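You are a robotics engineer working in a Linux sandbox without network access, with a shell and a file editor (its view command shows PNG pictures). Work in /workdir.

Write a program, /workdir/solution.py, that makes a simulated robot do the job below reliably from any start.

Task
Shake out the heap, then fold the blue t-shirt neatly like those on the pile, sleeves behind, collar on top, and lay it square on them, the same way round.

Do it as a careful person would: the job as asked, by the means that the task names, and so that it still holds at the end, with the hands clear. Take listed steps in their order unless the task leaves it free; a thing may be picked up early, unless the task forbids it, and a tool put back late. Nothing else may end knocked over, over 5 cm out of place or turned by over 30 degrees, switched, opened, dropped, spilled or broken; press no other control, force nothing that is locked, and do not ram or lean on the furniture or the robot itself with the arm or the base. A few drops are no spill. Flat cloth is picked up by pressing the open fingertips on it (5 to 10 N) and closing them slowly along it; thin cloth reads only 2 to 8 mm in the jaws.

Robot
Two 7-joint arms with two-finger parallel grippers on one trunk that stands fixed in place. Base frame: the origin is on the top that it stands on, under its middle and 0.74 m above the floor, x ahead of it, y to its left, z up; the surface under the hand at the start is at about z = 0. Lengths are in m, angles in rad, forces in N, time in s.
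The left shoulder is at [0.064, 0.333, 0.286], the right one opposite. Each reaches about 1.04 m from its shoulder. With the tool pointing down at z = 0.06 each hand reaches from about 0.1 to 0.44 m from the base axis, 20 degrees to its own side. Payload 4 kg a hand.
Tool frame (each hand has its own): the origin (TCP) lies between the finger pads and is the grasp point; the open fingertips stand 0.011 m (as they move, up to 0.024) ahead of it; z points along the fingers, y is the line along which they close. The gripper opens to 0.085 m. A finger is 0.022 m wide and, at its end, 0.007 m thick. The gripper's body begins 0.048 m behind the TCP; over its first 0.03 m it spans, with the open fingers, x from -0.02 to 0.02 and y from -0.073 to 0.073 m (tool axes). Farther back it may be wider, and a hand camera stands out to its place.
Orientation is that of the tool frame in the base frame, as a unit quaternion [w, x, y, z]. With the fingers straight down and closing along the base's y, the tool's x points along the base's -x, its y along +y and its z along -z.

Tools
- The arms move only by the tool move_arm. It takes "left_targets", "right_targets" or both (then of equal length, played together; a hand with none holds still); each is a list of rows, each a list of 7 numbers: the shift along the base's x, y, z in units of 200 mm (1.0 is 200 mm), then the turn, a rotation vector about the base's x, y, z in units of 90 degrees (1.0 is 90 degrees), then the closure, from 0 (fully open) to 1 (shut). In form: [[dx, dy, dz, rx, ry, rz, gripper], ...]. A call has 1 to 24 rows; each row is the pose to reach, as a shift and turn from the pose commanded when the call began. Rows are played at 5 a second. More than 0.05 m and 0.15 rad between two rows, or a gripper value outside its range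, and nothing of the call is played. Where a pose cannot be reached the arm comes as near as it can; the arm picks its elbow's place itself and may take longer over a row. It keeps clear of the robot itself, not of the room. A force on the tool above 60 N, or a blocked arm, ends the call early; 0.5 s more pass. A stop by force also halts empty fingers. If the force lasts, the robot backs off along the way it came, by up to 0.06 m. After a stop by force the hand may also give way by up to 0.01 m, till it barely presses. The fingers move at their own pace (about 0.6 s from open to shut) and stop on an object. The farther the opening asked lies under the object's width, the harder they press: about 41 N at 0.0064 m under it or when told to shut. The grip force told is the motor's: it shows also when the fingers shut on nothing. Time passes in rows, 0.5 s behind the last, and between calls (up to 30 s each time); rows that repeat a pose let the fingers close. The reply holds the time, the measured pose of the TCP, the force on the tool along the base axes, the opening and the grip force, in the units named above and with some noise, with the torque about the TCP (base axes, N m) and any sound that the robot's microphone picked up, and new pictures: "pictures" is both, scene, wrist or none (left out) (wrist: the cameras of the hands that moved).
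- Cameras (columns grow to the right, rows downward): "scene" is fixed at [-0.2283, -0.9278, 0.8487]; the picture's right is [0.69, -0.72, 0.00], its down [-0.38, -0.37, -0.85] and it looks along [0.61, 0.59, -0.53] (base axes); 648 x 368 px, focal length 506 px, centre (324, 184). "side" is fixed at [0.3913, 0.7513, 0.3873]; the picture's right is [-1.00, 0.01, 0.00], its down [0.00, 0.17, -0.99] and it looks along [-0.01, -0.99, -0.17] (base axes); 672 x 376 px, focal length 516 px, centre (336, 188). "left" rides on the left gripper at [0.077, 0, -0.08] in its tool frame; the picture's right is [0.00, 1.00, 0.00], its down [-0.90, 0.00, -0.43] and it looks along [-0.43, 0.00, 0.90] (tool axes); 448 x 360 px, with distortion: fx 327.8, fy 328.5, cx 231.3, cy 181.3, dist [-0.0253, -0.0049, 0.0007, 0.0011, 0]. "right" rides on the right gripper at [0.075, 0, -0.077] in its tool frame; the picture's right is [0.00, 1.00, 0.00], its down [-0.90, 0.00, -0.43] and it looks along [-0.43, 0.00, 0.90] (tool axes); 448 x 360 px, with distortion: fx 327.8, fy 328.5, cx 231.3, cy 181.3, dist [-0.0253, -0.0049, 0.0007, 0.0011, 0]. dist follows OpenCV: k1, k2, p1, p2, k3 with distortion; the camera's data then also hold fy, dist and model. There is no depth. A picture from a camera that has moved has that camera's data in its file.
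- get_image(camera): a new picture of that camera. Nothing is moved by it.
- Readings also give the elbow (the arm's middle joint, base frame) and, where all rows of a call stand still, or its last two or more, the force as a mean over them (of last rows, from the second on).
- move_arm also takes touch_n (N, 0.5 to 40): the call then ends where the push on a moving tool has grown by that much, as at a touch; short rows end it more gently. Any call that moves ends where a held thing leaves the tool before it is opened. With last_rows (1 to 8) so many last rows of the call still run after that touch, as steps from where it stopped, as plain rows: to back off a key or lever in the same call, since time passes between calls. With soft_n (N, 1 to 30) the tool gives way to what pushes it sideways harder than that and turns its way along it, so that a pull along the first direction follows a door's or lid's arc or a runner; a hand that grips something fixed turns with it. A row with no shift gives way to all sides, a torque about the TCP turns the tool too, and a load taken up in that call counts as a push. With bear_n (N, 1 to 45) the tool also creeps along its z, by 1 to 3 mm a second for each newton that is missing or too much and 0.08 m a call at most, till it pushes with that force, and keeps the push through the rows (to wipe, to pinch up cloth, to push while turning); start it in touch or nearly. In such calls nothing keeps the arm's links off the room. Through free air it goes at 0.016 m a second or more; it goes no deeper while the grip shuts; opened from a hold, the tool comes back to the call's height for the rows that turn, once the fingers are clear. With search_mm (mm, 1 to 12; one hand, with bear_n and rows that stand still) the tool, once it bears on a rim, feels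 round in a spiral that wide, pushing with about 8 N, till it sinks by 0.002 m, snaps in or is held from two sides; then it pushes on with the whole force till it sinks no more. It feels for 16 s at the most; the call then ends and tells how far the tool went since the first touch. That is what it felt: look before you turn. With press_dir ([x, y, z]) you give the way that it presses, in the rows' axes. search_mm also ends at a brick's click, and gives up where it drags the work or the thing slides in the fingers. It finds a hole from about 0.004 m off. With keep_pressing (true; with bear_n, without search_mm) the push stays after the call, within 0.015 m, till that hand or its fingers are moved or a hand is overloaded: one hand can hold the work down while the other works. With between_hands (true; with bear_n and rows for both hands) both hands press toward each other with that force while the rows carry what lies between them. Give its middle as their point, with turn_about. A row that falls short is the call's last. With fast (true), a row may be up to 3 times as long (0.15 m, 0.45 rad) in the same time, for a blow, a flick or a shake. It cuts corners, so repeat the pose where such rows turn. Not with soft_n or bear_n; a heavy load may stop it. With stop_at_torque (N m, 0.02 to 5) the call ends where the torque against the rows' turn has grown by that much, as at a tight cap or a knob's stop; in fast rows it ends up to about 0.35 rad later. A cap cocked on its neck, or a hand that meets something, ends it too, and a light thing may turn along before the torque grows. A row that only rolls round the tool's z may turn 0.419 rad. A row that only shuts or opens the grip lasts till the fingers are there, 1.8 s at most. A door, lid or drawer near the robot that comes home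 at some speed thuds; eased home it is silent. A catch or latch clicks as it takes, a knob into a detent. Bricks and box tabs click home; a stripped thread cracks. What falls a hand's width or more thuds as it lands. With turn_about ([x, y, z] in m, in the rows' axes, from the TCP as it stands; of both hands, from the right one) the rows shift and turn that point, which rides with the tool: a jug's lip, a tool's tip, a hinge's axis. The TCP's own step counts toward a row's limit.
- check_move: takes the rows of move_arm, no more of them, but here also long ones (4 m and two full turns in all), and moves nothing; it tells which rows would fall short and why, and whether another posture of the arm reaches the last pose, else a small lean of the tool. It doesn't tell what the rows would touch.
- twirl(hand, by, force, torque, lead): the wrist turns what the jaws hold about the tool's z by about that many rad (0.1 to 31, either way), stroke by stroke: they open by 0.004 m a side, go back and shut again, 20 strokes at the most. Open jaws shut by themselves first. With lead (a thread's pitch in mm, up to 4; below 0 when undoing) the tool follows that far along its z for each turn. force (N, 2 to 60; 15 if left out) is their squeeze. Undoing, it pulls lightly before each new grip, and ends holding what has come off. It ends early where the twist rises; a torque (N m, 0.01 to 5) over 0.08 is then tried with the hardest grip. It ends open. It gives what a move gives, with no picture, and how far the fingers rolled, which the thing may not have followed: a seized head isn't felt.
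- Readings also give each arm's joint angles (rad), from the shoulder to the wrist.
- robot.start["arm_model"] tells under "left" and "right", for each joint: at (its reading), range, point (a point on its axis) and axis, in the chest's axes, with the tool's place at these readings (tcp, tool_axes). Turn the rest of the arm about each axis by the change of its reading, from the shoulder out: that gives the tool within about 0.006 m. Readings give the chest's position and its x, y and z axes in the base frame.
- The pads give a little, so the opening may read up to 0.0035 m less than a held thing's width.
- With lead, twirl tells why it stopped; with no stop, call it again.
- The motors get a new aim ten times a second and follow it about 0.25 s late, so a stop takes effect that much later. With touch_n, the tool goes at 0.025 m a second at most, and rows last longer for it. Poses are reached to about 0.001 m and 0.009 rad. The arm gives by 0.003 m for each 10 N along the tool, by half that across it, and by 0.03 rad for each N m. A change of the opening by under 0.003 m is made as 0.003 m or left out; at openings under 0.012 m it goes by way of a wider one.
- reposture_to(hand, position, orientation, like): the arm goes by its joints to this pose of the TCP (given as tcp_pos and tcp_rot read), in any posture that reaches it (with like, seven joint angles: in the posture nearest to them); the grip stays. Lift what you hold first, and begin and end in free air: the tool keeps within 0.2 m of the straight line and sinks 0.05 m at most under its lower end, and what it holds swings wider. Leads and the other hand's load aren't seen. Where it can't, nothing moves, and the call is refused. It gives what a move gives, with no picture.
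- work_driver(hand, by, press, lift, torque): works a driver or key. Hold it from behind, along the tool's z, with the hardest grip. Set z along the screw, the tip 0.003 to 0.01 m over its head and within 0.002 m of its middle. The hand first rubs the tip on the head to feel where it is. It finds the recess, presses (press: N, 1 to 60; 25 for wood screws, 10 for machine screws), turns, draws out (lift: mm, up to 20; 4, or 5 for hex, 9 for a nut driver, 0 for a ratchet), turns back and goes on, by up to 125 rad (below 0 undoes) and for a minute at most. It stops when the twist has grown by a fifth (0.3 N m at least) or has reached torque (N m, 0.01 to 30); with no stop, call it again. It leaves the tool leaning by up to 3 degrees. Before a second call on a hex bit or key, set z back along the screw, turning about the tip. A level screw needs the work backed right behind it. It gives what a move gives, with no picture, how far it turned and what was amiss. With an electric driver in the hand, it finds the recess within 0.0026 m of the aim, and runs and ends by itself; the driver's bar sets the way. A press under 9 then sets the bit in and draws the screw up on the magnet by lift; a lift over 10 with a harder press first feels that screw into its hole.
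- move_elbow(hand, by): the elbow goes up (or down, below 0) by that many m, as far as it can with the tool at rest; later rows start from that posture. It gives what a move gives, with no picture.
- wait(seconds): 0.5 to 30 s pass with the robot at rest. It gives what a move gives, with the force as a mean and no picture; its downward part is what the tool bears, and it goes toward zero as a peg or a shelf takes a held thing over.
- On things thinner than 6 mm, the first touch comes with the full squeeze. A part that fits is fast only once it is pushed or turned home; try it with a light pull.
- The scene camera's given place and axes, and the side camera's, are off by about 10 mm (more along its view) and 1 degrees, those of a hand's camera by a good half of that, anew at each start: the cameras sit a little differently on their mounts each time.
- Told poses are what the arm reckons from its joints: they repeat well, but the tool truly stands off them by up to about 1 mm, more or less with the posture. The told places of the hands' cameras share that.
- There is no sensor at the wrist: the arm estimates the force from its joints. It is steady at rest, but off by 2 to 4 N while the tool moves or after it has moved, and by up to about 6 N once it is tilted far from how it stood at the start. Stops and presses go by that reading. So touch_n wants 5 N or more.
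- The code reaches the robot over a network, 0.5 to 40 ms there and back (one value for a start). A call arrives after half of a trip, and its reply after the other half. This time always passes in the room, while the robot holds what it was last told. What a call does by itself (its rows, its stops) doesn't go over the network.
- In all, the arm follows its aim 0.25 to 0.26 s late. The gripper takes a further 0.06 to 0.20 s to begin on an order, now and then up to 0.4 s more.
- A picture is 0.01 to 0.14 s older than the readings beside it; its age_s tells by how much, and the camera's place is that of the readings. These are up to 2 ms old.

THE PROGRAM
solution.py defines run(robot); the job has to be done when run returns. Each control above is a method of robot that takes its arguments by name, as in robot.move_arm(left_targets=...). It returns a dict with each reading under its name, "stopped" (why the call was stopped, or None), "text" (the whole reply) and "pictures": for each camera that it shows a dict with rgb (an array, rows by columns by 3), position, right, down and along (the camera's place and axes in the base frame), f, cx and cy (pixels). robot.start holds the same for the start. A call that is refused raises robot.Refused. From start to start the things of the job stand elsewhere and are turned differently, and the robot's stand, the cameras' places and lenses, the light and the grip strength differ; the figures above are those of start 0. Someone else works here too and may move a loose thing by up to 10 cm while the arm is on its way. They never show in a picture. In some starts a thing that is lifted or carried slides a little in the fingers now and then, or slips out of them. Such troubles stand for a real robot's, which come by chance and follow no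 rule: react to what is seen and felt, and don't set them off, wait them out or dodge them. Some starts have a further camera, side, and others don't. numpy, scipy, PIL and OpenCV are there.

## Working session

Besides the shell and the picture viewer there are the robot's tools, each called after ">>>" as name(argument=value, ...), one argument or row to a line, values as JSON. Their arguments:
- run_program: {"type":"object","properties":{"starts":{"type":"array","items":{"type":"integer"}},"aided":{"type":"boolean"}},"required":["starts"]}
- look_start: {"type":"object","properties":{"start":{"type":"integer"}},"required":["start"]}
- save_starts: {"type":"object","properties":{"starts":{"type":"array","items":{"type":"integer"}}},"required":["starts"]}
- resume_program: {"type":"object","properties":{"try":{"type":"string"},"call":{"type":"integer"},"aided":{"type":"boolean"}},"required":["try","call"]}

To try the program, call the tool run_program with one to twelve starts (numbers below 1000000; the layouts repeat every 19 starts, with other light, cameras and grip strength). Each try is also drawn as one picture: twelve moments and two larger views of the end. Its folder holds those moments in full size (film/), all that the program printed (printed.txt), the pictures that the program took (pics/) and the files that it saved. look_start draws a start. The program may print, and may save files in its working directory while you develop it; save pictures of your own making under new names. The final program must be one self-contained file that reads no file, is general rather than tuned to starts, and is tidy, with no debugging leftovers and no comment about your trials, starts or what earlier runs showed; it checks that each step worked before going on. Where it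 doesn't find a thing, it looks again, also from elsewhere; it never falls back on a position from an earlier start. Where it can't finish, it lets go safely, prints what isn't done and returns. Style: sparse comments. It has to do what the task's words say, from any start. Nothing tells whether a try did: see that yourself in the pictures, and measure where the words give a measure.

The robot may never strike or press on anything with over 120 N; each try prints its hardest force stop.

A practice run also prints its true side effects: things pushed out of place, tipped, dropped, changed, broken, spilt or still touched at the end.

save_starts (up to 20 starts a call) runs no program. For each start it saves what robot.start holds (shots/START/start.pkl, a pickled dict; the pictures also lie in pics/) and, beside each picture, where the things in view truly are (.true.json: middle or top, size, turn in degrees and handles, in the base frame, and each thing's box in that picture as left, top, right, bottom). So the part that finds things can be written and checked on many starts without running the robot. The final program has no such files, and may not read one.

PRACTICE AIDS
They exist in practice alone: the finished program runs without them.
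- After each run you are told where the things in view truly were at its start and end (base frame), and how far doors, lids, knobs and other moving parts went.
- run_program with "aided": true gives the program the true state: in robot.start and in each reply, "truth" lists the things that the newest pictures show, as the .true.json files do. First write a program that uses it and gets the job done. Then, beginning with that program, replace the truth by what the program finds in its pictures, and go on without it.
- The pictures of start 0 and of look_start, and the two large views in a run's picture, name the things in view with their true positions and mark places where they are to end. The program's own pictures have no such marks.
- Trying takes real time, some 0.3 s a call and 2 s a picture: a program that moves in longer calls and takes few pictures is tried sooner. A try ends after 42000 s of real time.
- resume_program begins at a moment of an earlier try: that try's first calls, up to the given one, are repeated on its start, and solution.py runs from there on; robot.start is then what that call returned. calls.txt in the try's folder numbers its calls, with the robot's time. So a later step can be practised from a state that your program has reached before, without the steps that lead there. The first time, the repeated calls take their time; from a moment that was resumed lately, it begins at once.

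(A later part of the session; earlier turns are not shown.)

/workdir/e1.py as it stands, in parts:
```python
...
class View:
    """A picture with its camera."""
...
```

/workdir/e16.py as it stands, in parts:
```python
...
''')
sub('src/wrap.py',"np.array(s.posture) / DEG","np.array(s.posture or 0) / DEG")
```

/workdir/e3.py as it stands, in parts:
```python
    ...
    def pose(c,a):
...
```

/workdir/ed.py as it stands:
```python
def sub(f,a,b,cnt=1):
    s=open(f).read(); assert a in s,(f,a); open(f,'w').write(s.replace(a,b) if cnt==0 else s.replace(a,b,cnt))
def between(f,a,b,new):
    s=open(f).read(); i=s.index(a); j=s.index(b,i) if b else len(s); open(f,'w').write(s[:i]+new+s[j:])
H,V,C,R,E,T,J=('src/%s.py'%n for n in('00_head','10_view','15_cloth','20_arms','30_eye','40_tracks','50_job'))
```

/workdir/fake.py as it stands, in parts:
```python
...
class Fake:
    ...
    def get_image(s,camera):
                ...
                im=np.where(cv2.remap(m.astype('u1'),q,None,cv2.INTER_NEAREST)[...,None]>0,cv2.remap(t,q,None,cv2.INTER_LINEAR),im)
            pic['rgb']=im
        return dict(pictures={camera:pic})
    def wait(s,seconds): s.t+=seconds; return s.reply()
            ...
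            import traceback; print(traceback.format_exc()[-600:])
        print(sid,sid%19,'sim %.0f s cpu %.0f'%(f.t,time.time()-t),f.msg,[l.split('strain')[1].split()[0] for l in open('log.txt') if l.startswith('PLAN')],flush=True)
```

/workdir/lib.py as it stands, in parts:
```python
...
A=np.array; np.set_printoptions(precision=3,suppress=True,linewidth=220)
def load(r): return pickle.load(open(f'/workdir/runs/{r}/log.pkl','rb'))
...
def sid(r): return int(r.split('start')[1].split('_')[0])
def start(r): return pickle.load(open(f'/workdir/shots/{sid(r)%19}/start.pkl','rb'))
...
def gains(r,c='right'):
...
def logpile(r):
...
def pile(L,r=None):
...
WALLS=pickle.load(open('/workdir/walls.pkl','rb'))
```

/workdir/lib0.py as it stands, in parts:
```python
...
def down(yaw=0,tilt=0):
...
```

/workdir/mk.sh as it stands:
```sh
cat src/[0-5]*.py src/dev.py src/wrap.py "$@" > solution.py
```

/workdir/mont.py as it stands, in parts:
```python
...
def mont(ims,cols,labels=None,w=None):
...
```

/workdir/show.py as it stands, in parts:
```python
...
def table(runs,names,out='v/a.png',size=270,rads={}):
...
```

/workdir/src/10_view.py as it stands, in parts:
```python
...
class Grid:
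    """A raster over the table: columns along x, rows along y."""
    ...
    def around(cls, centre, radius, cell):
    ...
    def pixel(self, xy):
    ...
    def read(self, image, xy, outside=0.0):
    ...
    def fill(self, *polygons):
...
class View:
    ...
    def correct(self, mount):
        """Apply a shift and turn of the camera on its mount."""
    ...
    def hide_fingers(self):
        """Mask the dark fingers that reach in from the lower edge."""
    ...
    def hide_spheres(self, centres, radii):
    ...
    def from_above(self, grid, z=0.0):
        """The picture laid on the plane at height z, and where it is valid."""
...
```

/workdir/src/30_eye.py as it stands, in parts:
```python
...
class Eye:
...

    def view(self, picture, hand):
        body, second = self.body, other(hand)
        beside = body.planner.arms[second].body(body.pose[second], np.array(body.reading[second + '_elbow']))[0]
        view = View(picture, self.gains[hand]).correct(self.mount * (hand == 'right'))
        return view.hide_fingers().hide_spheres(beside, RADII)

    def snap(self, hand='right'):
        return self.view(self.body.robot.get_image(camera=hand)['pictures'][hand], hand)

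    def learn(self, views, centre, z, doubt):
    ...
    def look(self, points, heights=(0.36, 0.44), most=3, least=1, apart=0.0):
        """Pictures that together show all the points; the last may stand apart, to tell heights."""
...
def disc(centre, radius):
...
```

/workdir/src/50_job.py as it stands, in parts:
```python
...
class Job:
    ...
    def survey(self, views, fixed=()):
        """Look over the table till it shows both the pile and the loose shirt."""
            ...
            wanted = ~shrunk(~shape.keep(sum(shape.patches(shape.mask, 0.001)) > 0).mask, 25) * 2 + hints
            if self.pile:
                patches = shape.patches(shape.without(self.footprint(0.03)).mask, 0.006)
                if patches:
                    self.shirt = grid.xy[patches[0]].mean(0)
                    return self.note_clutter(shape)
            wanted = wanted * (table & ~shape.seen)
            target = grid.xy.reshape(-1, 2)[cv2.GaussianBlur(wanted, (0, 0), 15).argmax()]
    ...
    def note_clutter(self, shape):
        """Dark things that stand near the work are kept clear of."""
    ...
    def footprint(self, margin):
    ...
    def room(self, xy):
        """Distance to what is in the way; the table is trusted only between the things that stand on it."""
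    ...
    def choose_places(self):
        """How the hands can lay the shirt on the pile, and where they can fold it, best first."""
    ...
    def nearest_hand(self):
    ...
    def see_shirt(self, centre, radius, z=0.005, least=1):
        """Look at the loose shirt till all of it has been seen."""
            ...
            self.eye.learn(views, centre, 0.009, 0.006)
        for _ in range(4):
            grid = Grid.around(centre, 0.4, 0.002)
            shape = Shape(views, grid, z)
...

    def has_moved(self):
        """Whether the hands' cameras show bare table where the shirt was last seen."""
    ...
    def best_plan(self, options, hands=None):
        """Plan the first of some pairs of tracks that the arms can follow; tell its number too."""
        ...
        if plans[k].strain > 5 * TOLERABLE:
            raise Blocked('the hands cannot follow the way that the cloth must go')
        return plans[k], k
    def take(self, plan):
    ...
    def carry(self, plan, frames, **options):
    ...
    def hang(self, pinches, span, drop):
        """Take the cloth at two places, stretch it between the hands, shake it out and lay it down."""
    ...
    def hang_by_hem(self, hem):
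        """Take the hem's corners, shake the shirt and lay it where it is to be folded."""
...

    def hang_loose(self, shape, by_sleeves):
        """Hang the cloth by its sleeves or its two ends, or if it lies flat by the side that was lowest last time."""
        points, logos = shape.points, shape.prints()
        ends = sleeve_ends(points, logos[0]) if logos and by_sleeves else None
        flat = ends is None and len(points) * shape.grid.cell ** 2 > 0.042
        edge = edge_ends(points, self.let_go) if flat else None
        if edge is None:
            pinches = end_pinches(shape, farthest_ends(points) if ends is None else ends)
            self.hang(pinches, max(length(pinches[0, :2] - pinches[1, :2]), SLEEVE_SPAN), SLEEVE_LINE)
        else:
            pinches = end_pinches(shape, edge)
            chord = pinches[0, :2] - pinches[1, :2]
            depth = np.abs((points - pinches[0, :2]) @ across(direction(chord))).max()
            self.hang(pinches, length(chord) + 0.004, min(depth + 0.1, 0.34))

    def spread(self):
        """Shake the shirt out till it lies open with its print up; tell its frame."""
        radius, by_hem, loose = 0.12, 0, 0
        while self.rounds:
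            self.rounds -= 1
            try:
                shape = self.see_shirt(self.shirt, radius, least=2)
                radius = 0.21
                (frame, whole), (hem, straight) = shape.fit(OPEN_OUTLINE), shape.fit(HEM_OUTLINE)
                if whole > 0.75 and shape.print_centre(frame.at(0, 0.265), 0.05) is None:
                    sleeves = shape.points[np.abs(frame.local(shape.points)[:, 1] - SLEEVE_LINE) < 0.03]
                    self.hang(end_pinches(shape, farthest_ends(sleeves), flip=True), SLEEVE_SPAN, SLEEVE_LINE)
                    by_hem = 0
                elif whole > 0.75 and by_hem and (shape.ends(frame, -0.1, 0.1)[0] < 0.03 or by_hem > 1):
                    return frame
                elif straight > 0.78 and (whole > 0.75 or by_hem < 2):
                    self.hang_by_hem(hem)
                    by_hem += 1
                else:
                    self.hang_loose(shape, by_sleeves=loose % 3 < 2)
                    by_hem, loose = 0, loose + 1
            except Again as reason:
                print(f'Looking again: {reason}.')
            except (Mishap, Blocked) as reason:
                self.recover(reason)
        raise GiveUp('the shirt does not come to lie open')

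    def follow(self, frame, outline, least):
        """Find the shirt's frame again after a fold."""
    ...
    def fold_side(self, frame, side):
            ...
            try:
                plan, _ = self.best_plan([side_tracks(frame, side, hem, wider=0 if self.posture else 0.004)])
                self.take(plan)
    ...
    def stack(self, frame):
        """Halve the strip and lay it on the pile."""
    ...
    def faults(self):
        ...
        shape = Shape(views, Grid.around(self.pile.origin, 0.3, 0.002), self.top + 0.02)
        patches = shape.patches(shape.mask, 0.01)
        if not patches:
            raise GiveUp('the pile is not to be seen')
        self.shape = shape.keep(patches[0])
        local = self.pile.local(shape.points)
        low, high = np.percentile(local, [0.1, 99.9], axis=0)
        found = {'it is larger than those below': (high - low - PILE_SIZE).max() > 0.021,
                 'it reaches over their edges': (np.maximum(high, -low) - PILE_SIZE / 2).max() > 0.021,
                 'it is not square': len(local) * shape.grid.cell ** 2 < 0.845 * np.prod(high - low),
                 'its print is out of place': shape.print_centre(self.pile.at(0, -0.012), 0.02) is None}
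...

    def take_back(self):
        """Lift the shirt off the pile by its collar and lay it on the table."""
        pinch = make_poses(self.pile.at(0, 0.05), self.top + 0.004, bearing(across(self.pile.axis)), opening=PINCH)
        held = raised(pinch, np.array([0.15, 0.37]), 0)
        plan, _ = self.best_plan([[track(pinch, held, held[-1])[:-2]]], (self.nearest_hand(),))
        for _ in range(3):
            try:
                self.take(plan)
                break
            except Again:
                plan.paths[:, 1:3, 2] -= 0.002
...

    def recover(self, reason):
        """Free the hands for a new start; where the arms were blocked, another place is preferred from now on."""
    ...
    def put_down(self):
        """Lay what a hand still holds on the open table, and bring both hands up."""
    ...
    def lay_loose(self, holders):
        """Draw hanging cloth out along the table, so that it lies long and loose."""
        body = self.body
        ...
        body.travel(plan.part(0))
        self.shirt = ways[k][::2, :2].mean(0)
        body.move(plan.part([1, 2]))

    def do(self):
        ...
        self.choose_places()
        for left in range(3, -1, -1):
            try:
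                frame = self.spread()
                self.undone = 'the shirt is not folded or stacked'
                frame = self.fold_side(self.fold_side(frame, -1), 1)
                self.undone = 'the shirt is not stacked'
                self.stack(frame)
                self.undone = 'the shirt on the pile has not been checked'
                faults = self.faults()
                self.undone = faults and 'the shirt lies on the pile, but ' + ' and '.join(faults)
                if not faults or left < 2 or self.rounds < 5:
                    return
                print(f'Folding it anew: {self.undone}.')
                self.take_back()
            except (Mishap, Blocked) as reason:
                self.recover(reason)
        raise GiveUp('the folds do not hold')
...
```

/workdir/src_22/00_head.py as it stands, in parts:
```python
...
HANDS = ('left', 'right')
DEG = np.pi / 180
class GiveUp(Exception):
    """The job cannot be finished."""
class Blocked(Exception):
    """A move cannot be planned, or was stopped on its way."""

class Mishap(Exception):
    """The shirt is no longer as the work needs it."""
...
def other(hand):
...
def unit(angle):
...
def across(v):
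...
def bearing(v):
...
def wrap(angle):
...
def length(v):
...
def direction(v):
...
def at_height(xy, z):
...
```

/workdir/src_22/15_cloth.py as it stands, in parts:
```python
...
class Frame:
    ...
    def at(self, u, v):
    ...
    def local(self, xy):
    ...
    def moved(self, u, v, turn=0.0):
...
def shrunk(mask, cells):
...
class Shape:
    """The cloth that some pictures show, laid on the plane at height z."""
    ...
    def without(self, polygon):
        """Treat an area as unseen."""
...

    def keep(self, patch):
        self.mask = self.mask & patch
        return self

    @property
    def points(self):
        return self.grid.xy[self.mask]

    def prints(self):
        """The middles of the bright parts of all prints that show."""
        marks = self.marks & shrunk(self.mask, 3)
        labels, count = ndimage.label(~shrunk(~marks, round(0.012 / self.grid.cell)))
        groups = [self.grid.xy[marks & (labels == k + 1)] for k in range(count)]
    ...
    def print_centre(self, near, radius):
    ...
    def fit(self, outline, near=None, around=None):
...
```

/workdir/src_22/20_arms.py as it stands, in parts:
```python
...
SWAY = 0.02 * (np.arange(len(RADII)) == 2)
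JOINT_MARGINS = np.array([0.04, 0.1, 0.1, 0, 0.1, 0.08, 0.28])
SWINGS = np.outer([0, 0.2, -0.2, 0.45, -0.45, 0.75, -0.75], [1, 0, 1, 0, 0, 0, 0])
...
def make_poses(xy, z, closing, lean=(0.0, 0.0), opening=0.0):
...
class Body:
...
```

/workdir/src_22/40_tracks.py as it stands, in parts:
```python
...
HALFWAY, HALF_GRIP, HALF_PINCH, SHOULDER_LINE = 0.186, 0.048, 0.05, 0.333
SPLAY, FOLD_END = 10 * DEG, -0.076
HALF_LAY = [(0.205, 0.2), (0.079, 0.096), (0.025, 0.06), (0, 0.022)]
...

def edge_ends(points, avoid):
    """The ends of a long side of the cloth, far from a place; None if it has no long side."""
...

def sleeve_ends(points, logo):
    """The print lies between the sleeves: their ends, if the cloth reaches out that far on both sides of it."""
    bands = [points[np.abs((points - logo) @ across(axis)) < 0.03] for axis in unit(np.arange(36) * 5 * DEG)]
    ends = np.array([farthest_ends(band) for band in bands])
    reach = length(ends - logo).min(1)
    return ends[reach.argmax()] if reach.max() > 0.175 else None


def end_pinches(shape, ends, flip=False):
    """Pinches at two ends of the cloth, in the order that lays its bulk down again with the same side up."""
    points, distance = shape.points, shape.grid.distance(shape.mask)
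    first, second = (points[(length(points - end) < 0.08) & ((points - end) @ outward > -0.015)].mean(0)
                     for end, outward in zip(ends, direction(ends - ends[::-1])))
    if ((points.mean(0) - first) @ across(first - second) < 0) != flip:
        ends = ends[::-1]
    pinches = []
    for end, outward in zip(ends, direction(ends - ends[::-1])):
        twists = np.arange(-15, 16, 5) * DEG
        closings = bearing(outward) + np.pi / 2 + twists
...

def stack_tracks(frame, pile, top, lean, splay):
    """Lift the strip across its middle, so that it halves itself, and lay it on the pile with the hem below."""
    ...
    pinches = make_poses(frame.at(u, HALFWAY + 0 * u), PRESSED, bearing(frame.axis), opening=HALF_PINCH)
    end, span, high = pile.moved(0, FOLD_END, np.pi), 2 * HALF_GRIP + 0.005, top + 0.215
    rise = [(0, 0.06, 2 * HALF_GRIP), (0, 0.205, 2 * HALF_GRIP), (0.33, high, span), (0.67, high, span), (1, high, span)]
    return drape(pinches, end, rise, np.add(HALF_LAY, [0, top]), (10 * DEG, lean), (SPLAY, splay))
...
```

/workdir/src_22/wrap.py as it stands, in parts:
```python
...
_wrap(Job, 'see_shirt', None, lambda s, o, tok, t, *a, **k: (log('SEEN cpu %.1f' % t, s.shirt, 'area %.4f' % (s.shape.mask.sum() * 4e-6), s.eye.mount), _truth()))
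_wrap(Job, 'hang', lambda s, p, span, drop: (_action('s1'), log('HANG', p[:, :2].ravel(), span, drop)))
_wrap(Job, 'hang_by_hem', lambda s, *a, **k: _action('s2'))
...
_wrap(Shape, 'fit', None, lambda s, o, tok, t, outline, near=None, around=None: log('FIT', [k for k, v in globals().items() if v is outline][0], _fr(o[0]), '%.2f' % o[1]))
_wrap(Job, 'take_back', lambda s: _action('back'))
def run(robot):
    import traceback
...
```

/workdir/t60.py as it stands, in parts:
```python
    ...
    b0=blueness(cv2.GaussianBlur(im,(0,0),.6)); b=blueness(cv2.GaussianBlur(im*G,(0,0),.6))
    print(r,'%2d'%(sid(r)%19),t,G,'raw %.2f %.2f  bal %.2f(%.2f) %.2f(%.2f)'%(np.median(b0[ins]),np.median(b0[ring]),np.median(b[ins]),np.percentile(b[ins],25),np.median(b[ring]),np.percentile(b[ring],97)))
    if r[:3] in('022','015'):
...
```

View /workdir/v/a.png

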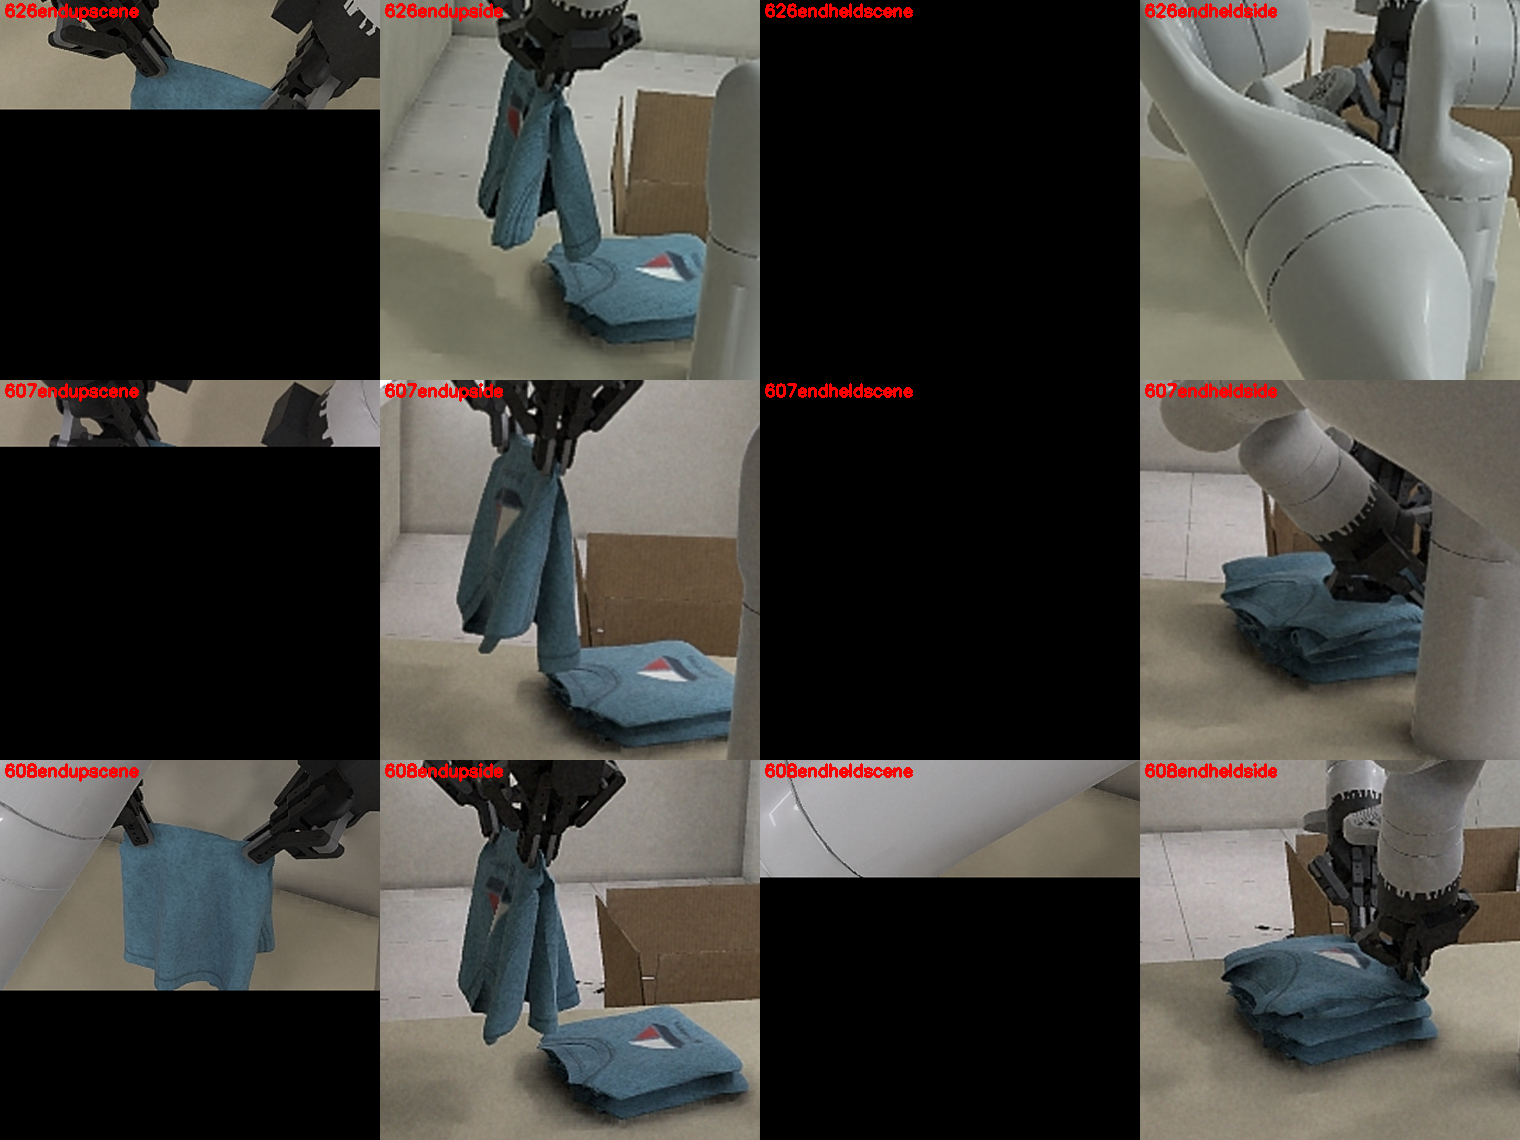

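```bash
cd /workdir; cat > e2.py <<'EOF'
from ed import *
sub(H,'''class Mishap(Exception):''','''class Unreachable(Blocked):
    """The hands cannot follow the way that the cloth must go."""


class Mishap(Exception):''')
sub(R,"JOINT_MARGINS = np.array([0.04, 0.1, 0.1, 0, 0.1, 0.08, 0.28])","JOINT_MARGINS = np.array([0.04, 0.1, 1.7, 0, 0.1, 0.08, 0.28])")
between(E,"    def view(self, picture, hand):","    def snap(",'''    def view(self, picture, hand):
        """A hand's picture, without its fingers, the other arm and both columns."""
        body, second = self.body, other(hand)
        beside = body.planner.arms[second].body(body.pose[second], np.array(body.reading[second + '_elbow']))[0]
        columns = at_height(body.planner.posts[:2, :2].repeat(3, axis=0), [0.12, 0.2, 0.28] * 2)
        view = View(picture, self.gains[hand]).correct(self.mount * (hand == 'right'))
        return view.hide_fingers().hide_spheres(np.vstack([beside, columns]), np.append(RADII, [0.055] * 6))

''')
between(C,"    def keep(self, patch):","    @property",'''    def keep(self, patch):
        self.mask = self.mask & patch
        return self

    def single_out(self, near, least):
        """Keep only the patch of cloth that lies most about a place; tell if there is one."""
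        patches = self.patches(self.mask, least)
        if patches:
            self.keep(max(patches, key=lambda patch: np.exp(-length(self.grid.xy[patch] - near) / 0.15).sum()))
        return bool(patches)

''')
sub(J,'''            if self.pile:
                patches = shape.patches(shape.without(self.footprint(0.03)).mask, 0.006)
                if patches:
                    self.shirt = grid.xy[patches[0]].mean(0)
                    return self.note_clutter(shape)
''','''            if self.pile and shape.without(self.footprint(0.03)).single_out(self.work, 0.006):
                self.shirt = shape.points.mean(0)
                self.note_clutter(shape)
                return
''')
between(J,"        for _ in range(4):\n            grid = Grid.around(centre, 0.4","    def has_moved",'''        for left in range(3, -1, -1):
            grid = Grid.around(centre, 0.4, 0.002)
            shape = Shape(views, grid, z)
            seen = shape.seen | grid.fill(self.footprint(0.03))
            if shape.without(self.footprint(0.012)).single_out(centre, 0.006):
                self.shape, self.shirt = shape, shape.points.mean(0)
                unseen = grid.xy[~shrunk(~shape.mask, 2) & ~seen]
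                if len(unseen) < 10 or not left:
                    return shape
                views += self.eye.look(np.vstack([unseen[::5], self.shirt]), most=1)
            else:
                self.survey([])
                centre, views = self.shirt, self.eye.look(disc(self.shirt, 0.2), most=2)
        raise Mishap('the shirt is not to be seen')

''')
sub(J,"raise Blocked('the hands cannot follow the way","raise Unreachable('the hands cannot follow the way")
between(J,"    def hang_loose(","    def follow(",'''    def hang_loose(self, shape, by_sleeves):
        """Hang the cloth by the first of its grips that the hands reach; failing that, draw it out with one."""
        rooms = self.room(shape.points)
        parts = [shape.points] + [shape.points[rooms > clear] for clear in (0.05, 0.09) if rooms.min() < clear]
        for points in (points for points in parts if len(points) > 1000):
            for ends, stretch in loose_grips(points, shape.prints() * by_sleeves, shape.area > 0.042, self.let_go):
                for flip in (False, True):
                    pinches = end_pinches(shape, ends, flip)
                    chord = pinches[0, :2] - pinches[1, :2]
                    depth = np.abs((shape.points - pinches[0, :2]) @ across(direction(chord))).max()
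                    with contextlib.suppress(Unreachable):
                        if stretch:
                            return self.hang(pinches, max(length(chord), SLEEVE_SPAN), SLEEVE_LINE)
                        return self.hang(pinches, length(chord) + 0.004, min(depth + 0.1, 0.34))
        return self.draw_out(shape)

    def draw_out(self, shape):
        """Take the cloth near its rim with one hand and lay it long and loose on the open table."""
        rim = shape.grid.xy[shrunk(shape.mask, 10) & ~shrunk(shape.mask, 12)][::12]
        places = rim[np.argsort(-self.room(rim) - 0.3 * length(rim - self.shirt))][:12]
        if not len(places):
            raise Mishap('the shirt offers no hold')
        self.lift_loose([make_poses(xy, PRESSED, closing, opening=PINCH) for xy in places for closing in (0, np.pi / 2)])

    def lift_loose(self, pinches, hands=None):
        """Lift the cloth by the first of some pinches that one hand reaches, shake it and put it down."""
        plan, _ = self.best_plan(([lift_track(pinch)] for pinch in pinches), hands)
        self.take(plan)
        self.carry(plan, [3, 5])
        self.carry(plan, [4, 5, 4, 5, 5], fast=True)
        self.put_down()

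    def spread(self):
        """Shake the shirt out till it lies open with its print up; tell its frame."""
        radius, by_hem, loose = 0.12, 0, 0
        while self.rounds:
            self.rounds -= 1
            try:
                shape = self.see_shirt(self.shirt, radius, least=2)
                radius = 0.21
                (frame, whole), (hem, straight) = shape.fit(OPEN_OUTLINE), shape.fit(HEM_OUTLINE)
                with contextlib.suppress(Unreachable):
                    if whole > 0.75 and shape.print_centre(frame.at(0, 0.265), 0.05) is None:
                        sleeves = shape.points[np.abs(frame.local(shape.points)[:, 1] - SLEEVE_LINE) < 0.03]
                        self.hang(end_pinches(shape, farthest_ends(sleeves), flip=True), SLEEVE_SPAN, SLEEVE_LINE)
                        by_hem = 0
                        continue
                    if whole > 0.75 and by_hem and (shape.ends(frame, -0.1, 0.1)[0] < 0.03 or by_hem > 1):
                        return frame
                    if straight > 0.78 and (whole > 0.75 or by_hem < 2):
                        self.hang_by_hem(hem)
                        by_hem += 1
                        continue
                if loose % 6 == 5:
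                    self.draw_out(shape)
                else:
                    self.hang_loose(shape, by_sleeves=loose % 3 < 2)
                by_hem, loose = 0, loose + 1
            except Again as reason:
                print(f'Looking again: {reason}.')
            except (Mishap, Blocked) as reason:
                by_hem, loose = 0, loose + 1
                self.recover(reason)
        raise GiveUp('the shirt does not come to lie open')

''')
between(J,"    def take_back(self):","    def recover(",'''    def take_back(self):
        """Lift the shirt off the pile by its collar and lay it on the table."""
        for z in self.top + np.array([0.004, 0.002, 0]):
            with contextlib.suppress(Again):
                pinch = make_poses(self.pile.at(0, 0.05), z, bearing(across(self.pile.axis)), opening=PINCH)
                self.lift_loose([pinch], (self.nearest_hand(),))
                return
        raise GiveUp('the shirt cannot be taken off the pile again')

''')
sub(J,'''                self.take_back()
''','''                self.take_back()
                self.undone = 'the shirt is not folded or stacked'
''')
between(J,"        patches = shape.patches(shape.mask, 0.01)\n","        local = self.pile.local",'''        if not shape.single_out(self.pile.origin, 0.01):
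            raise GiveUp('the pile is not to be seen')
        self.shape = shape
''')
sub(J,"len(local) * shape.grid.cell ** 2 < 0.845 * np.prod","shape.area < 0.858 * np.prod")
sub(J,"(np.maximum(high, -low) - PILE_SIZE / 2).max() > 0.021","(np.maximum(high, -low) - PILE_SIZE / 2).max() > 0.018")
sub(J,"wider=0 if self.posture else 0.004","wider=0 if self.posture else -0.002")
sub(C,'''    def prints(self):''','''    @property
    def area(self):
        return self.mask.sum() * self.grid.cell ** 2

    def prints(self):''')
between(T,"def edge_ends(","def sleeve_ends",'''def long_sides(points):
    corners = cv2.approxPolyDP(cv2.convexHull(points.astype(np.float32)), 0.018, True)[:, 0]
    sides = np.stack([corners, np.roll(corners, 1, axis=0)], 1)
    return sides[length(sides[:, 0] - sides[:, 1]) > 0.22]


''')
between(T,"def sleeve_ends(","def end_pinches",'''def sleeve_ends(points, logo):
    """The print lies between the sleeves: their ends, if the cloth reaches out that far on both sides of it."""
    bands = [points[np.abs((points - logo) @ across(axis)) < 0.03] for axis in unit(np.arange(36) * 5 * DEG)]
    pairs = [farthest_ends(band) for band in bands if len(band)]
    return [ends for ends in sorted(pairs, key=lambda ends: -length(ends - logo).min())[:1] if length(ends - logo).min() > 0.175]


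def loose_grips(points, logos, flat, last):
    """Pairs of places to hang cloth by, best first, and whether it is to be stretched between them.

    These are the sleeves; if it lies flat, its long sides, far from the last grip first; and its two ends.
    """
    sleeves = [ends for logo in logos[:1] for ends in sleeve_ends(points, logo)]
    sides = sorted(long_sides(points), key=lambda ends: -length(ends.mean(0) - last)) * flat
    return [(ends, True) for ends in sleeves] + [(ends, False) for ends in sides] + [(farthest_ends(points), True)]


''')
sub(T,'''def stack_tracks(''','''def lift_track(pinch):
    return np.vstack([raised(pinch, np.array([0.1, 0])), raised(pinch, np.array([0, 0.15, 0.3, 0.38]), 0)])


def stack_tracks(''')
EOF
python3 e2.py; sed -i "s/shape.area > 0.042/bool(shape.area > 0.042)/" src/50_job.py; grep -n "note_clutter" -A9 src/50_job.py | sed -n 1,30p
```

```text
39:                self.note_clutter(shape)
40-                return
41-            wanted = wanted * (table & ~shape.seen)
42-            target = grid.xy.reshape(-1, 2)[cv2.GaussianBlur(wanted, (0, 0), 15).argmax()]
43-            views += self.eye.look(disc(target, 0.14), most=1)
44-            table &= (length(grid.xy - target) > 0.07) | Shape(views[-1:], grid, 0.02).seen
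45-        raise GiveUp('the loose shirt is not to be seen' if self.pile else 'the pile is not to be seen')
46-
47:    def note_clutter(self, shape):
48-        """Dark things that stand near the work are kept clear of."""
49-        for patch in shape.patches(shrunk(shape.dark & ~shape.mask, 2), 0.003):
50-            points = shape.grid.xy[patch]
51-            points = points[self.room(points) > 0.03]
52-            if len(points) > 0.6 * patch.sum() and length(points.mean(0) - self.pile.origin) > 0.25:
53-                post = [*points.mean(0), 0.08, 0.09]
54-                self.planner.posts = np.vstack([self.planner.posts, post])
55-                self.clutter.append(post)
56-
```

```bash
cd /workdir; cat > e3.py <<'EOF'
from ed import *
sub(J,'''        """Lift the cloth by the first of some pinches that one hand reaches, shake it and put it down."""''','''        """Lift the cloth by the first of some pinches that one hand reaches, and put it down again."""''')
sub(J,'''        self.carry(plan, [3, 5])
        self.carry(plan, [4, 5, 4, 5, 5], fast=True)
''','''        self.carry(plan, [3, 4])
''')
sub(T,"np.array([0, 0.15, 0.3, 0.38])","np.array([0, 0.15, 0.38])")
sub(J,'''        """Draw hanging cloth out along the table, so that it lies long and loose."""''','''        """Shake hanging cloth and draw it out along the table, so that it lies long and loose."""''')
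sub(J,'''        self.shirt = ways[k][::2, :2].mean(0)
''','''        self.shirt = ways[k][::2, :2].mean(0)
        body.move({hand: raised(body.pose[hand], np.array([-0.08, 0, -0.08, 0, 0])) for hand in holders}, fast=True)
''')
sub(J,'''                self.take_back()
                self.undone = 'the shirt is not folded or stacked'
''','''                self.undone = 'the shirt is not neatly folded and stacked'
                self.take_back()
''')
sub(T,'''    end, span, high = pile.moved(0, FOLD_END, np.pi), 2 * HALF_GRIP + 0.005, top + 0.215
''','''    # A hand that leans far back draws its side of the cloth along, which turns the whole.
    end = pile.moved(0, 0, SKEW * min(lean + 15 * DEG, 0)).moved(0, FOLD_END, np.pi)
    span, high = 2 * HALF_GRIP + 0.005, top + 0.215
''')
sub(T,"SPLAY, FOLD_END = 10 * DEG, -0.076","SPLAY, SKEW, FOLD_END = 10 * DEG, 0.2, -0.076")
sub('src/wrap.py',"_wrap(Job, 'take_back', lambda s: _action('back'))","_wrap(Job, 'take_back', lambda s: _action('back'))\n_wrap(Job, 'draw_out', lambda s, shape: _action('draw'))")
sub('src/wrap.py',"_wrap(Job, 'hang', lambda s, p, span, drop: (_action('s1'), log('HANG', p[:, :2].ravel(), span, drop)))","_wrap(Job, 'hang', lambda s, p, span, drop: (_action('s1'), log('HANG', p[:, :2].ravel(), span, drop)), lambda s, o, tok, t, *a: log('HUNG cpu %.1f' % t))")
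sub('fake.py',"            pic['rgb']=im\n","            pic['rgb']=np.clip(im/g['white_balance'](s.start['pictures'][camera])*(1,1,1.06),0,255).astype('u1')\n")
EOF
python3 e3.py; sh dry.sh
```

```text
Stopped: the loose shirt is not to be seen.
Not done: the shirt is not neatly folded and stacked.
0 0 sim 207 s cpu 19 {'gap': (0.047, 97), 'rep': 7} ['0.0', '0.5', '0.0', '0.0', '0.2', '0.0', '0.0']
Stopped: the loose shirt is not to be seen.
Not done: the shirt is not neatly folded and stacked.
1 1 sim 190 s cpu 13 {'rep': 8, 'gap': (0.015, 42)} ['0.2', '2.4', '0.0', '0.0', '0.0', '0.0', '0.0']
Stopped: the loose shirt is not to be seen.
Not done: the shirt is not neatly folded and stacked.
2 2 sim 196 s cpu 14 {'rep': 6, 'gap': (0.024, 86)} ['0.4', '0.5', '0.0', '0.0', '0.1', '0.0', '0.0']
Stopped: the loose shirt is not to be seen.
Not done: the shirt is not neatly folded and stacked.
3 3 sim 198 s cpu 17 {'rep': 6, 'gap': (0.027, 61)} ['0.0', '0.0', '0.0', '0.1', '0.2', '0.0', '0.0']
Stopped: the loose shirt is not to be seen.
Not done: the shirt is not neatly folded and stacked.
4 4 sim 216 s cpu 18 {'rep': 7, 'gap': (0.017, 100), 'lwall': (0.105, 55)} ['0.0', '0.3', '0.0', '0.0', '0.1', '0.0', '0.0']
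Stopped: the loose shirt is not to be seen.
Not done: the shirt is not neatly folded and stacked.
5 5 sim 184 s cpu 13 {'rep': 8, 'gap': (0.016, 93), 'lwall': (0.103, 31)} ['0.4', '0.4', '0.0', '0.0', '0.0', '0.2', '0.2']
Stopped: the loose shirt is not to be seen.
Not done: the shirt is not neatly folded and stacked.
6 6 sim 313 s cpu 23 {'rep': 33, 'gap': (0.005, 70)} ['2.5', '3.5', '0.0', '0.0', '0.0', '0.1', '0.0']
Stopped: the loose shirt is not to be seen.
Not done: the shirt is not neatly folded and stacked.
7 7 sim 206 s cpu 18 {'rep': 12, 'gap': (0.018, 17), 'lwall': (0.104, 39)} ['0.0', '0.1', '0.0', '0.8', '0.9', '0.0', '0.0']
Stopped: the loose shirt is not to be seen.
Not done: the shirt is not neatly folded and stacked.
8 8 sim 180 s cpu 16 {'gap': (0.025, 44), 'rep': 3, 'lwall': (0.093, 71)} ['0.0', '0.1', '0.0', '0.0', '0.1', '0.0', '0.0']
Stopped: the loose shirt is not to be seen.
Not done: the shirt is not neatly folded and stacked.
9 9 sim 188 s cpu 14 {'gap': (0.025, 91), 'lwall': (0.102, 24), 'rep': 2} ['0.0', '0.3', '0.0', '0.0', '0.1', '0.0', '0.0']
Stopped: the loose shirt is not to be seen.
Not done: the shirt is not neatly folded and stacked.
10 10 sim 196 s cpu 14 {'rep': 6, 'gap': (0.024, 90), 'lwall': (0.108, 30), 'rj4': (0.0, 44)} ['0.3', '0.5', '0.0', '0.0', '0.1', '0.0', '0.0']
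Stopped: the loose shirt is not to be seen.
Not done: the shirt is not neatly folded and stacked.
11 11 sim 183 s cpu 14 {'gap': (0.029, 91), 'lwall': (0.106, 17), 'rep': 4} ['0.0', '0.5', '0.0', '0.0', '0.1', '0.0', '0.0']
Stopped: the loose shirt is not to be seen.
Not done: the shirt is not neatly folded and stacked.
12 12 sim 213 s cpu 17 {'rep': 10, 'gap': (0.015, 53), 'lwall': (0.102, 55)} ['0.1', '0.2', '0.0', '0.0', '0.0', '0.0', '1.6']
Stopped: the loose shirt is not to be seen.
Not done: the shirt is not neatly folded and stacked.
13 13 sim 204 s cpu 16 {'gap': (0.023, 42), 'lwall': (0.102, 37), 'rep': 7} ['0.0', '0.1', '0.0', '0.0', '0.0', '0.0', '0.6']
Stopped: the loose shirt is not to be seen.
Not done: the shirt is not neatly folded and stacked.
14 14 sim 193 s cpu 15 {'gap': (0.016, 83), 'rep': 4, 'lwall': (0.108, 54)} ['0.0', '0.4', '0.0', '0.0', '0.1', '0.0', '0.0']
Stopped: the loose shirt is not to be seen.
Not done: the shirt is not neatly folded and stacked.
15 15 sim 210 s cpu 20 {'gap': (0.063, 135), 'rep': 7} ['0.1', '0.1', '0.0', '0.1', '0.4', '0.0', '0.0']
Stopped: the loose shirt is not to be seen.
Not done: the shirt is not neatly folded and stacked.
16 16 sim 194 s cpu 16 {'rep': 5, 'gap': (0.015, 87), 'lwall': (0.103, 20)} ['0.0', '0.5', '0.0', '0.0', '0.1', '0.0', '0.0']
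Stopped: the loose shirt is not to be seen.
Not done: the shirt is not neatly folded and stacked.
17 17 sim 208 s cpu 15 {'rep': 8, 'gap': (0.015, 17)} ['0.1', '0.5', '0.0', '0.0', '0.2', '0.0', '0.0']
Stopped: the loose shirt is not to be seen.
Not done: the shirt is not neatly folded and stacked.
18 18 sim 224 s cpu 21 {'gap': (0.02, 65), 'rep': 12} ['0.0', '0.3', '0.0', '0.0', '0.1', '0.0', '0.0']
```

```bash
cd /workdir; cat > t67.py <<'EOF'
exec(open('lib.py').read())
import fake, show
class Done(Exception): pass
ims=[];lab=[]
for a in sys.argv[1:]:
    r,name=a.split(':'); L=load(r); f=fake.Fake(sid(r)); job=Job(f); job.planner.wall=WALLS[sid(r)%19]; job.planner.choose_rests(job.work)
    job.pile=logpile(r); job.top=.041; job.choose_places()
    V=views(r,name,L)[:2]; g=Grid.around(job.work,.45,.002); S=Shape(V,g,.005).without(job.footprint(.012)); S.single_out(job.work,.006)
    job.shape=S; job.shirt=S.points.mean(0); tried=[]
    def take(plan): raise Done(plan)
    job.take=take; old=job.hang
    def hang(p,span,drop): tried.append((p,span,drop)); return old(p,span,drop)
    job.hang=hang; t=time.time()
    w,h=S.fit(OPEN_OUTLINE)[1],S.fit(HEM_OUTLINE)[1]
    im=np.zeros((*g.shape,3),'u1')
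    for v in V[::-1]:
        i,ok=v.from_above(g,.005); im[ok]=np.clip(i[ok],0,255)[:,::-1]
    px=lambda q:tuple(g.pixel(q[:2]).round().astype(int).tolist())
    for act,col in((lambda: job.hang_loose(S,True),(0,0,255)),(lambda: job.draw_out(S),(255,0,255))):
        try: act()
        except Done as e:
            plan=e.args[0]
            for hand in plan.hands:
                p=plan.paths[HANDS.index(hand)]; cv2.circle(im,px(p[1]),6,col,2); cv2.polylines(im,[A([px(q) for q in p[1:]])],False,col,1); cv2.circle(im,px(p[-1]),3,(0,255,0),-1)
            print(a,'open %.2f hem %.2f area %.3f'%(w,h,S.area),len(tried),[('%.2f %.2f'%x[1:]) for x in tried[-1:]],plan.hands,'%.1f'%plan.strain,'cpu %.0f'%(time.time()-t))
        except Exception as e: print(a,repr(e))
    ims.append(im); lab.append(a[9:])
cv2.imwrite('v/a.png',mont(ims,4,lab,w=1600))
EOF
python3 t67.py 022_start609:down 022_start609:s1_2 022_start609:s1_3 022_start633:down 022_start633:s1_2 022_start633:s1_5 022_start614:s1_2 022_start614:down 014_start577:down 014_start577:s1_2 014_start577:s1_3 014_start586:s1_3
```

```text
022_start609:down open 0.00 hem 0.41 area 0.034 1 ['0.42 0.27'] ('right', 'left') 3.3 cpu 1
022_start609:down open 0.00 hem 0.41 area 0.034 1 ['0.42 0.27'] ('left',) 0.0 cpu 1
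022_start609:s1_2 open 0.00 hem 0.67 area 0.079 3 ['0.31 0.34'] ('right', 'left') 0.4 cpu 11
022_start609:s1_2 open 0.00 hem 0.67 area 0.079 3 ['0.31 0.34'] ('left',) 0.0 cpu 11
022_start609:s1_3 open 0.58 hem 0.56 area 0.105 1 ['0.42 0.27'] ('left', 'right') 3.0 cpu 1
022_start609:s1_3 open 0.58 hem 0.56 area 0.105 1 ['0.42 0.27'] ('left',) 0.0 cpu 1
022_start633:down open 0.00 hem 0.56 area 0.031 1 ['0.42 0.27'] ('left', 'right') 2.1 cpu 5
022_start633:down open 0.00 hem 0.56 area 0.031 1 ['0.42 0.27'] ('left',) 0.0 cpu 5
022_start633:s1_2 open 0.00 hem 0.65 area 0.040 3 ['0.42 0.27'] ('left', 'right') 2.5 cpu 17
022_start633:s1_2 open 0.00 hem 0.65 area 0.040 3 ['0.42 0.27'] ('left',) 0.0 cpu 17
022_start633:s1_5 open 0.00 hem 0.63 area 0.050 2 ['0.29 0.27'] ('left', 'right') 3.4 cpu 8
022_start633:s1_5 open 0.00 hem 0.63 area 0.050 2 ['0.29 0.27'] ('left',) 0.0 cpu 8
022_start614:s1_2 open 0.00 hem 0.56 area 0.031 5 ['0.42 0.27'] ('left', 'right') 4.1 cpu 30
022_start614:s1_2 open 0.00 hem 0.56 area 0.031 5 ['0.42 0.27'] ('left',) 0.0 cpu 30
022_start614:down open 0.00 hem 0.43 area 0.025 1 ['0.42 0.27'] ('left', 'right') 2.7 cpu 5
022_start614:down open 0.00 hem 0.43 area 0.025 1 ['0.42 0.27'] ('left',) 0.0 cpu 5
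014_start577:down open 0.00 hem 0.77 area 0.059 1 ['0.37 0.24'] ('right', 'left') 0.0 cpu 1
014_start577:down open 0.00 hem 0.77 area 0.059 1 ['0.37 0.24'] ('left',) 0.0 cpu 1
014_start577:s1_2 open 0.00 hem 0.69 area 0.085 1 ['0.37 0.34'] ('right', 'left') 0.0 cpu 1
014_start577:s1_2 open 0.00 hem 0.69 area 0.085 1 ['0.37 0.34'] ('left',) 0.0 cpu 1
014_start577:s1_3 open 0.80 hem 0.55 area 0.114 1 ['0.42 0.27'] ('right', 'left') 0.0 cpu 1
014_start577:s1_3 open 0.80 hem 0.55 area 0.114 1 ['0.42 0.27'] ('left',) 0.0 cpu 1
014_start586:s1_3 open 0.00 hem 0.72 area 0.049 1 ['0.24 0.32'] ('left', 'right') 0.0 cpu 1
014_start586:s1_3 open 0.00 hem 0.72 area 0.049 1 ['0.24 0.32'] ('left',) 0.0 cpu 1
```

View /workdir/v/a.png

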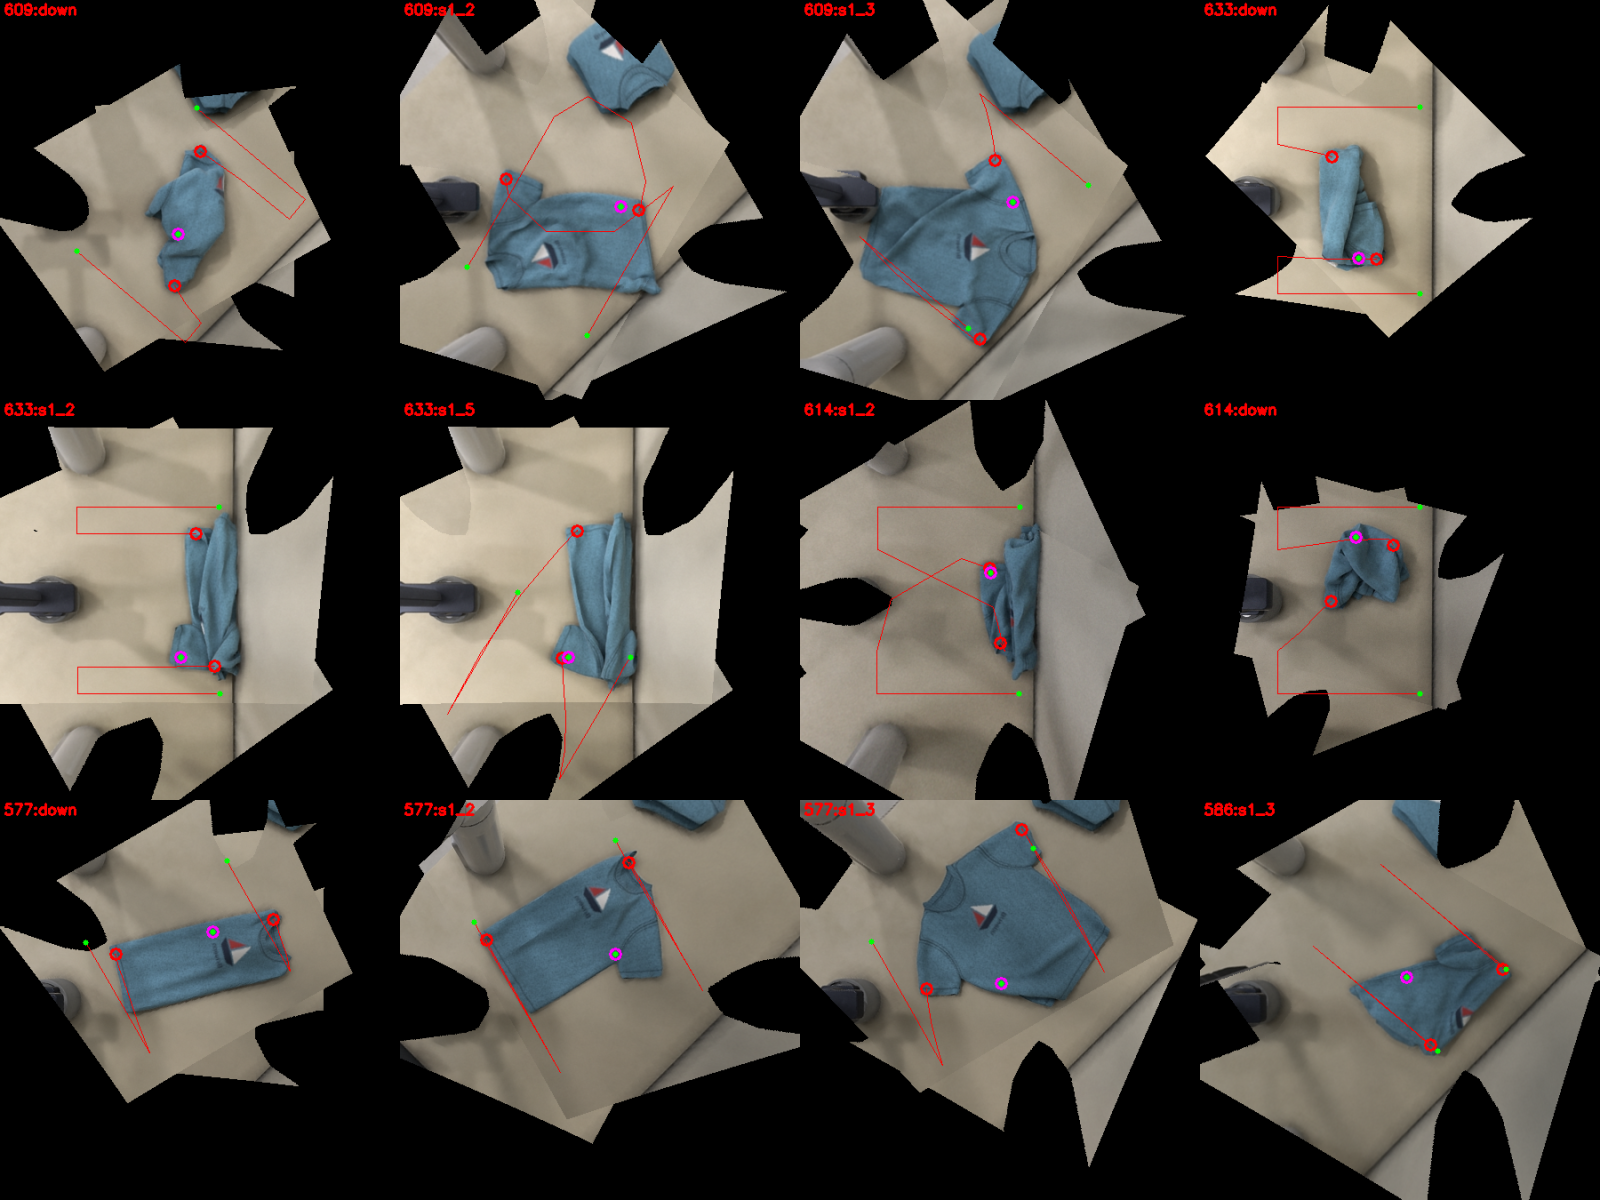

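```bash
cd /workdir; cat > v23.py <<'EOF'
if SID in (628, 630):
    _faults = Job.faults
    def _once(self):
        out = _faults(self)
        if not DEV.get('forced'):
            DEV['forced'] = True
            return out + ['forced']
        return out
    Job.faults = _once
_DROPS = {631: ('s1', ['right']), 635: ('s2', ['left']), 637: ('s2', ['left', 'right']), 640: ('end', ['left'])}
if SID in _DROPS:
    _carry = Job.carry
    def _dropping(self, plan, frames, **k):
        action, hands = _DROPS[SID]
        if DEV['action'] == action and not DEV.get('forced') and (k.get('fast') or frames == slice(5, RISE.stop)):
            DEV['forced'] = True; log('INDUCED', hands)
            self.body.move({h: raised(self.body.pose[h], np.zeros(4), 0.04) for h in hands})
            self.body.move({h: raised(self.body.pose[h], np.array([0.03, 0.03]), 0.04) for h in hands})
            self.body.move({h: raised(self.body.pose[h], np.zeros(4), 0) for h in hands})
            if not all(map(self.body.holds, plan.hands)): raise Mishap('the cloth slipped from a hand')
        return _carry(self, plan, frames, **k)
    Job.carry = _dropping
EOF
sh mk.sh v23.py; rm -rf src_23; cp -r src src_23; python3 fake.py 631 640 2>&1 | cut -c1-200
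```

```text
Folding it anew: the shirt lies on the pile, but it is larger than those below and it reaches over their edges.
Stopped: the loose shirt is not to be seen.
Not done: the shirt is not neatly folded and stacked.
631 4 sim 219 s cpu 17 {'rep': 7, 'gap': (0.017, 103), 'lwall': (0.105, 58)} ['0.0', '0.3', '0.0', '0.0', '0.1', '0.0', '0.0']
Folding it anew: the shirt lies on the pile, but it is larger than those below.
Stopped: the loose shirt is not to be seen.
Not done: the shirt is not neatly folded and stacked.
640 13 sim 207 s cpu 16 {'gap': (0.023, 42), 'lwall': (0.102, 37), 'rep': 7} ['0.0', '0.1', '0.0', '0.0', '0.0', '0.0', '0.6']
```

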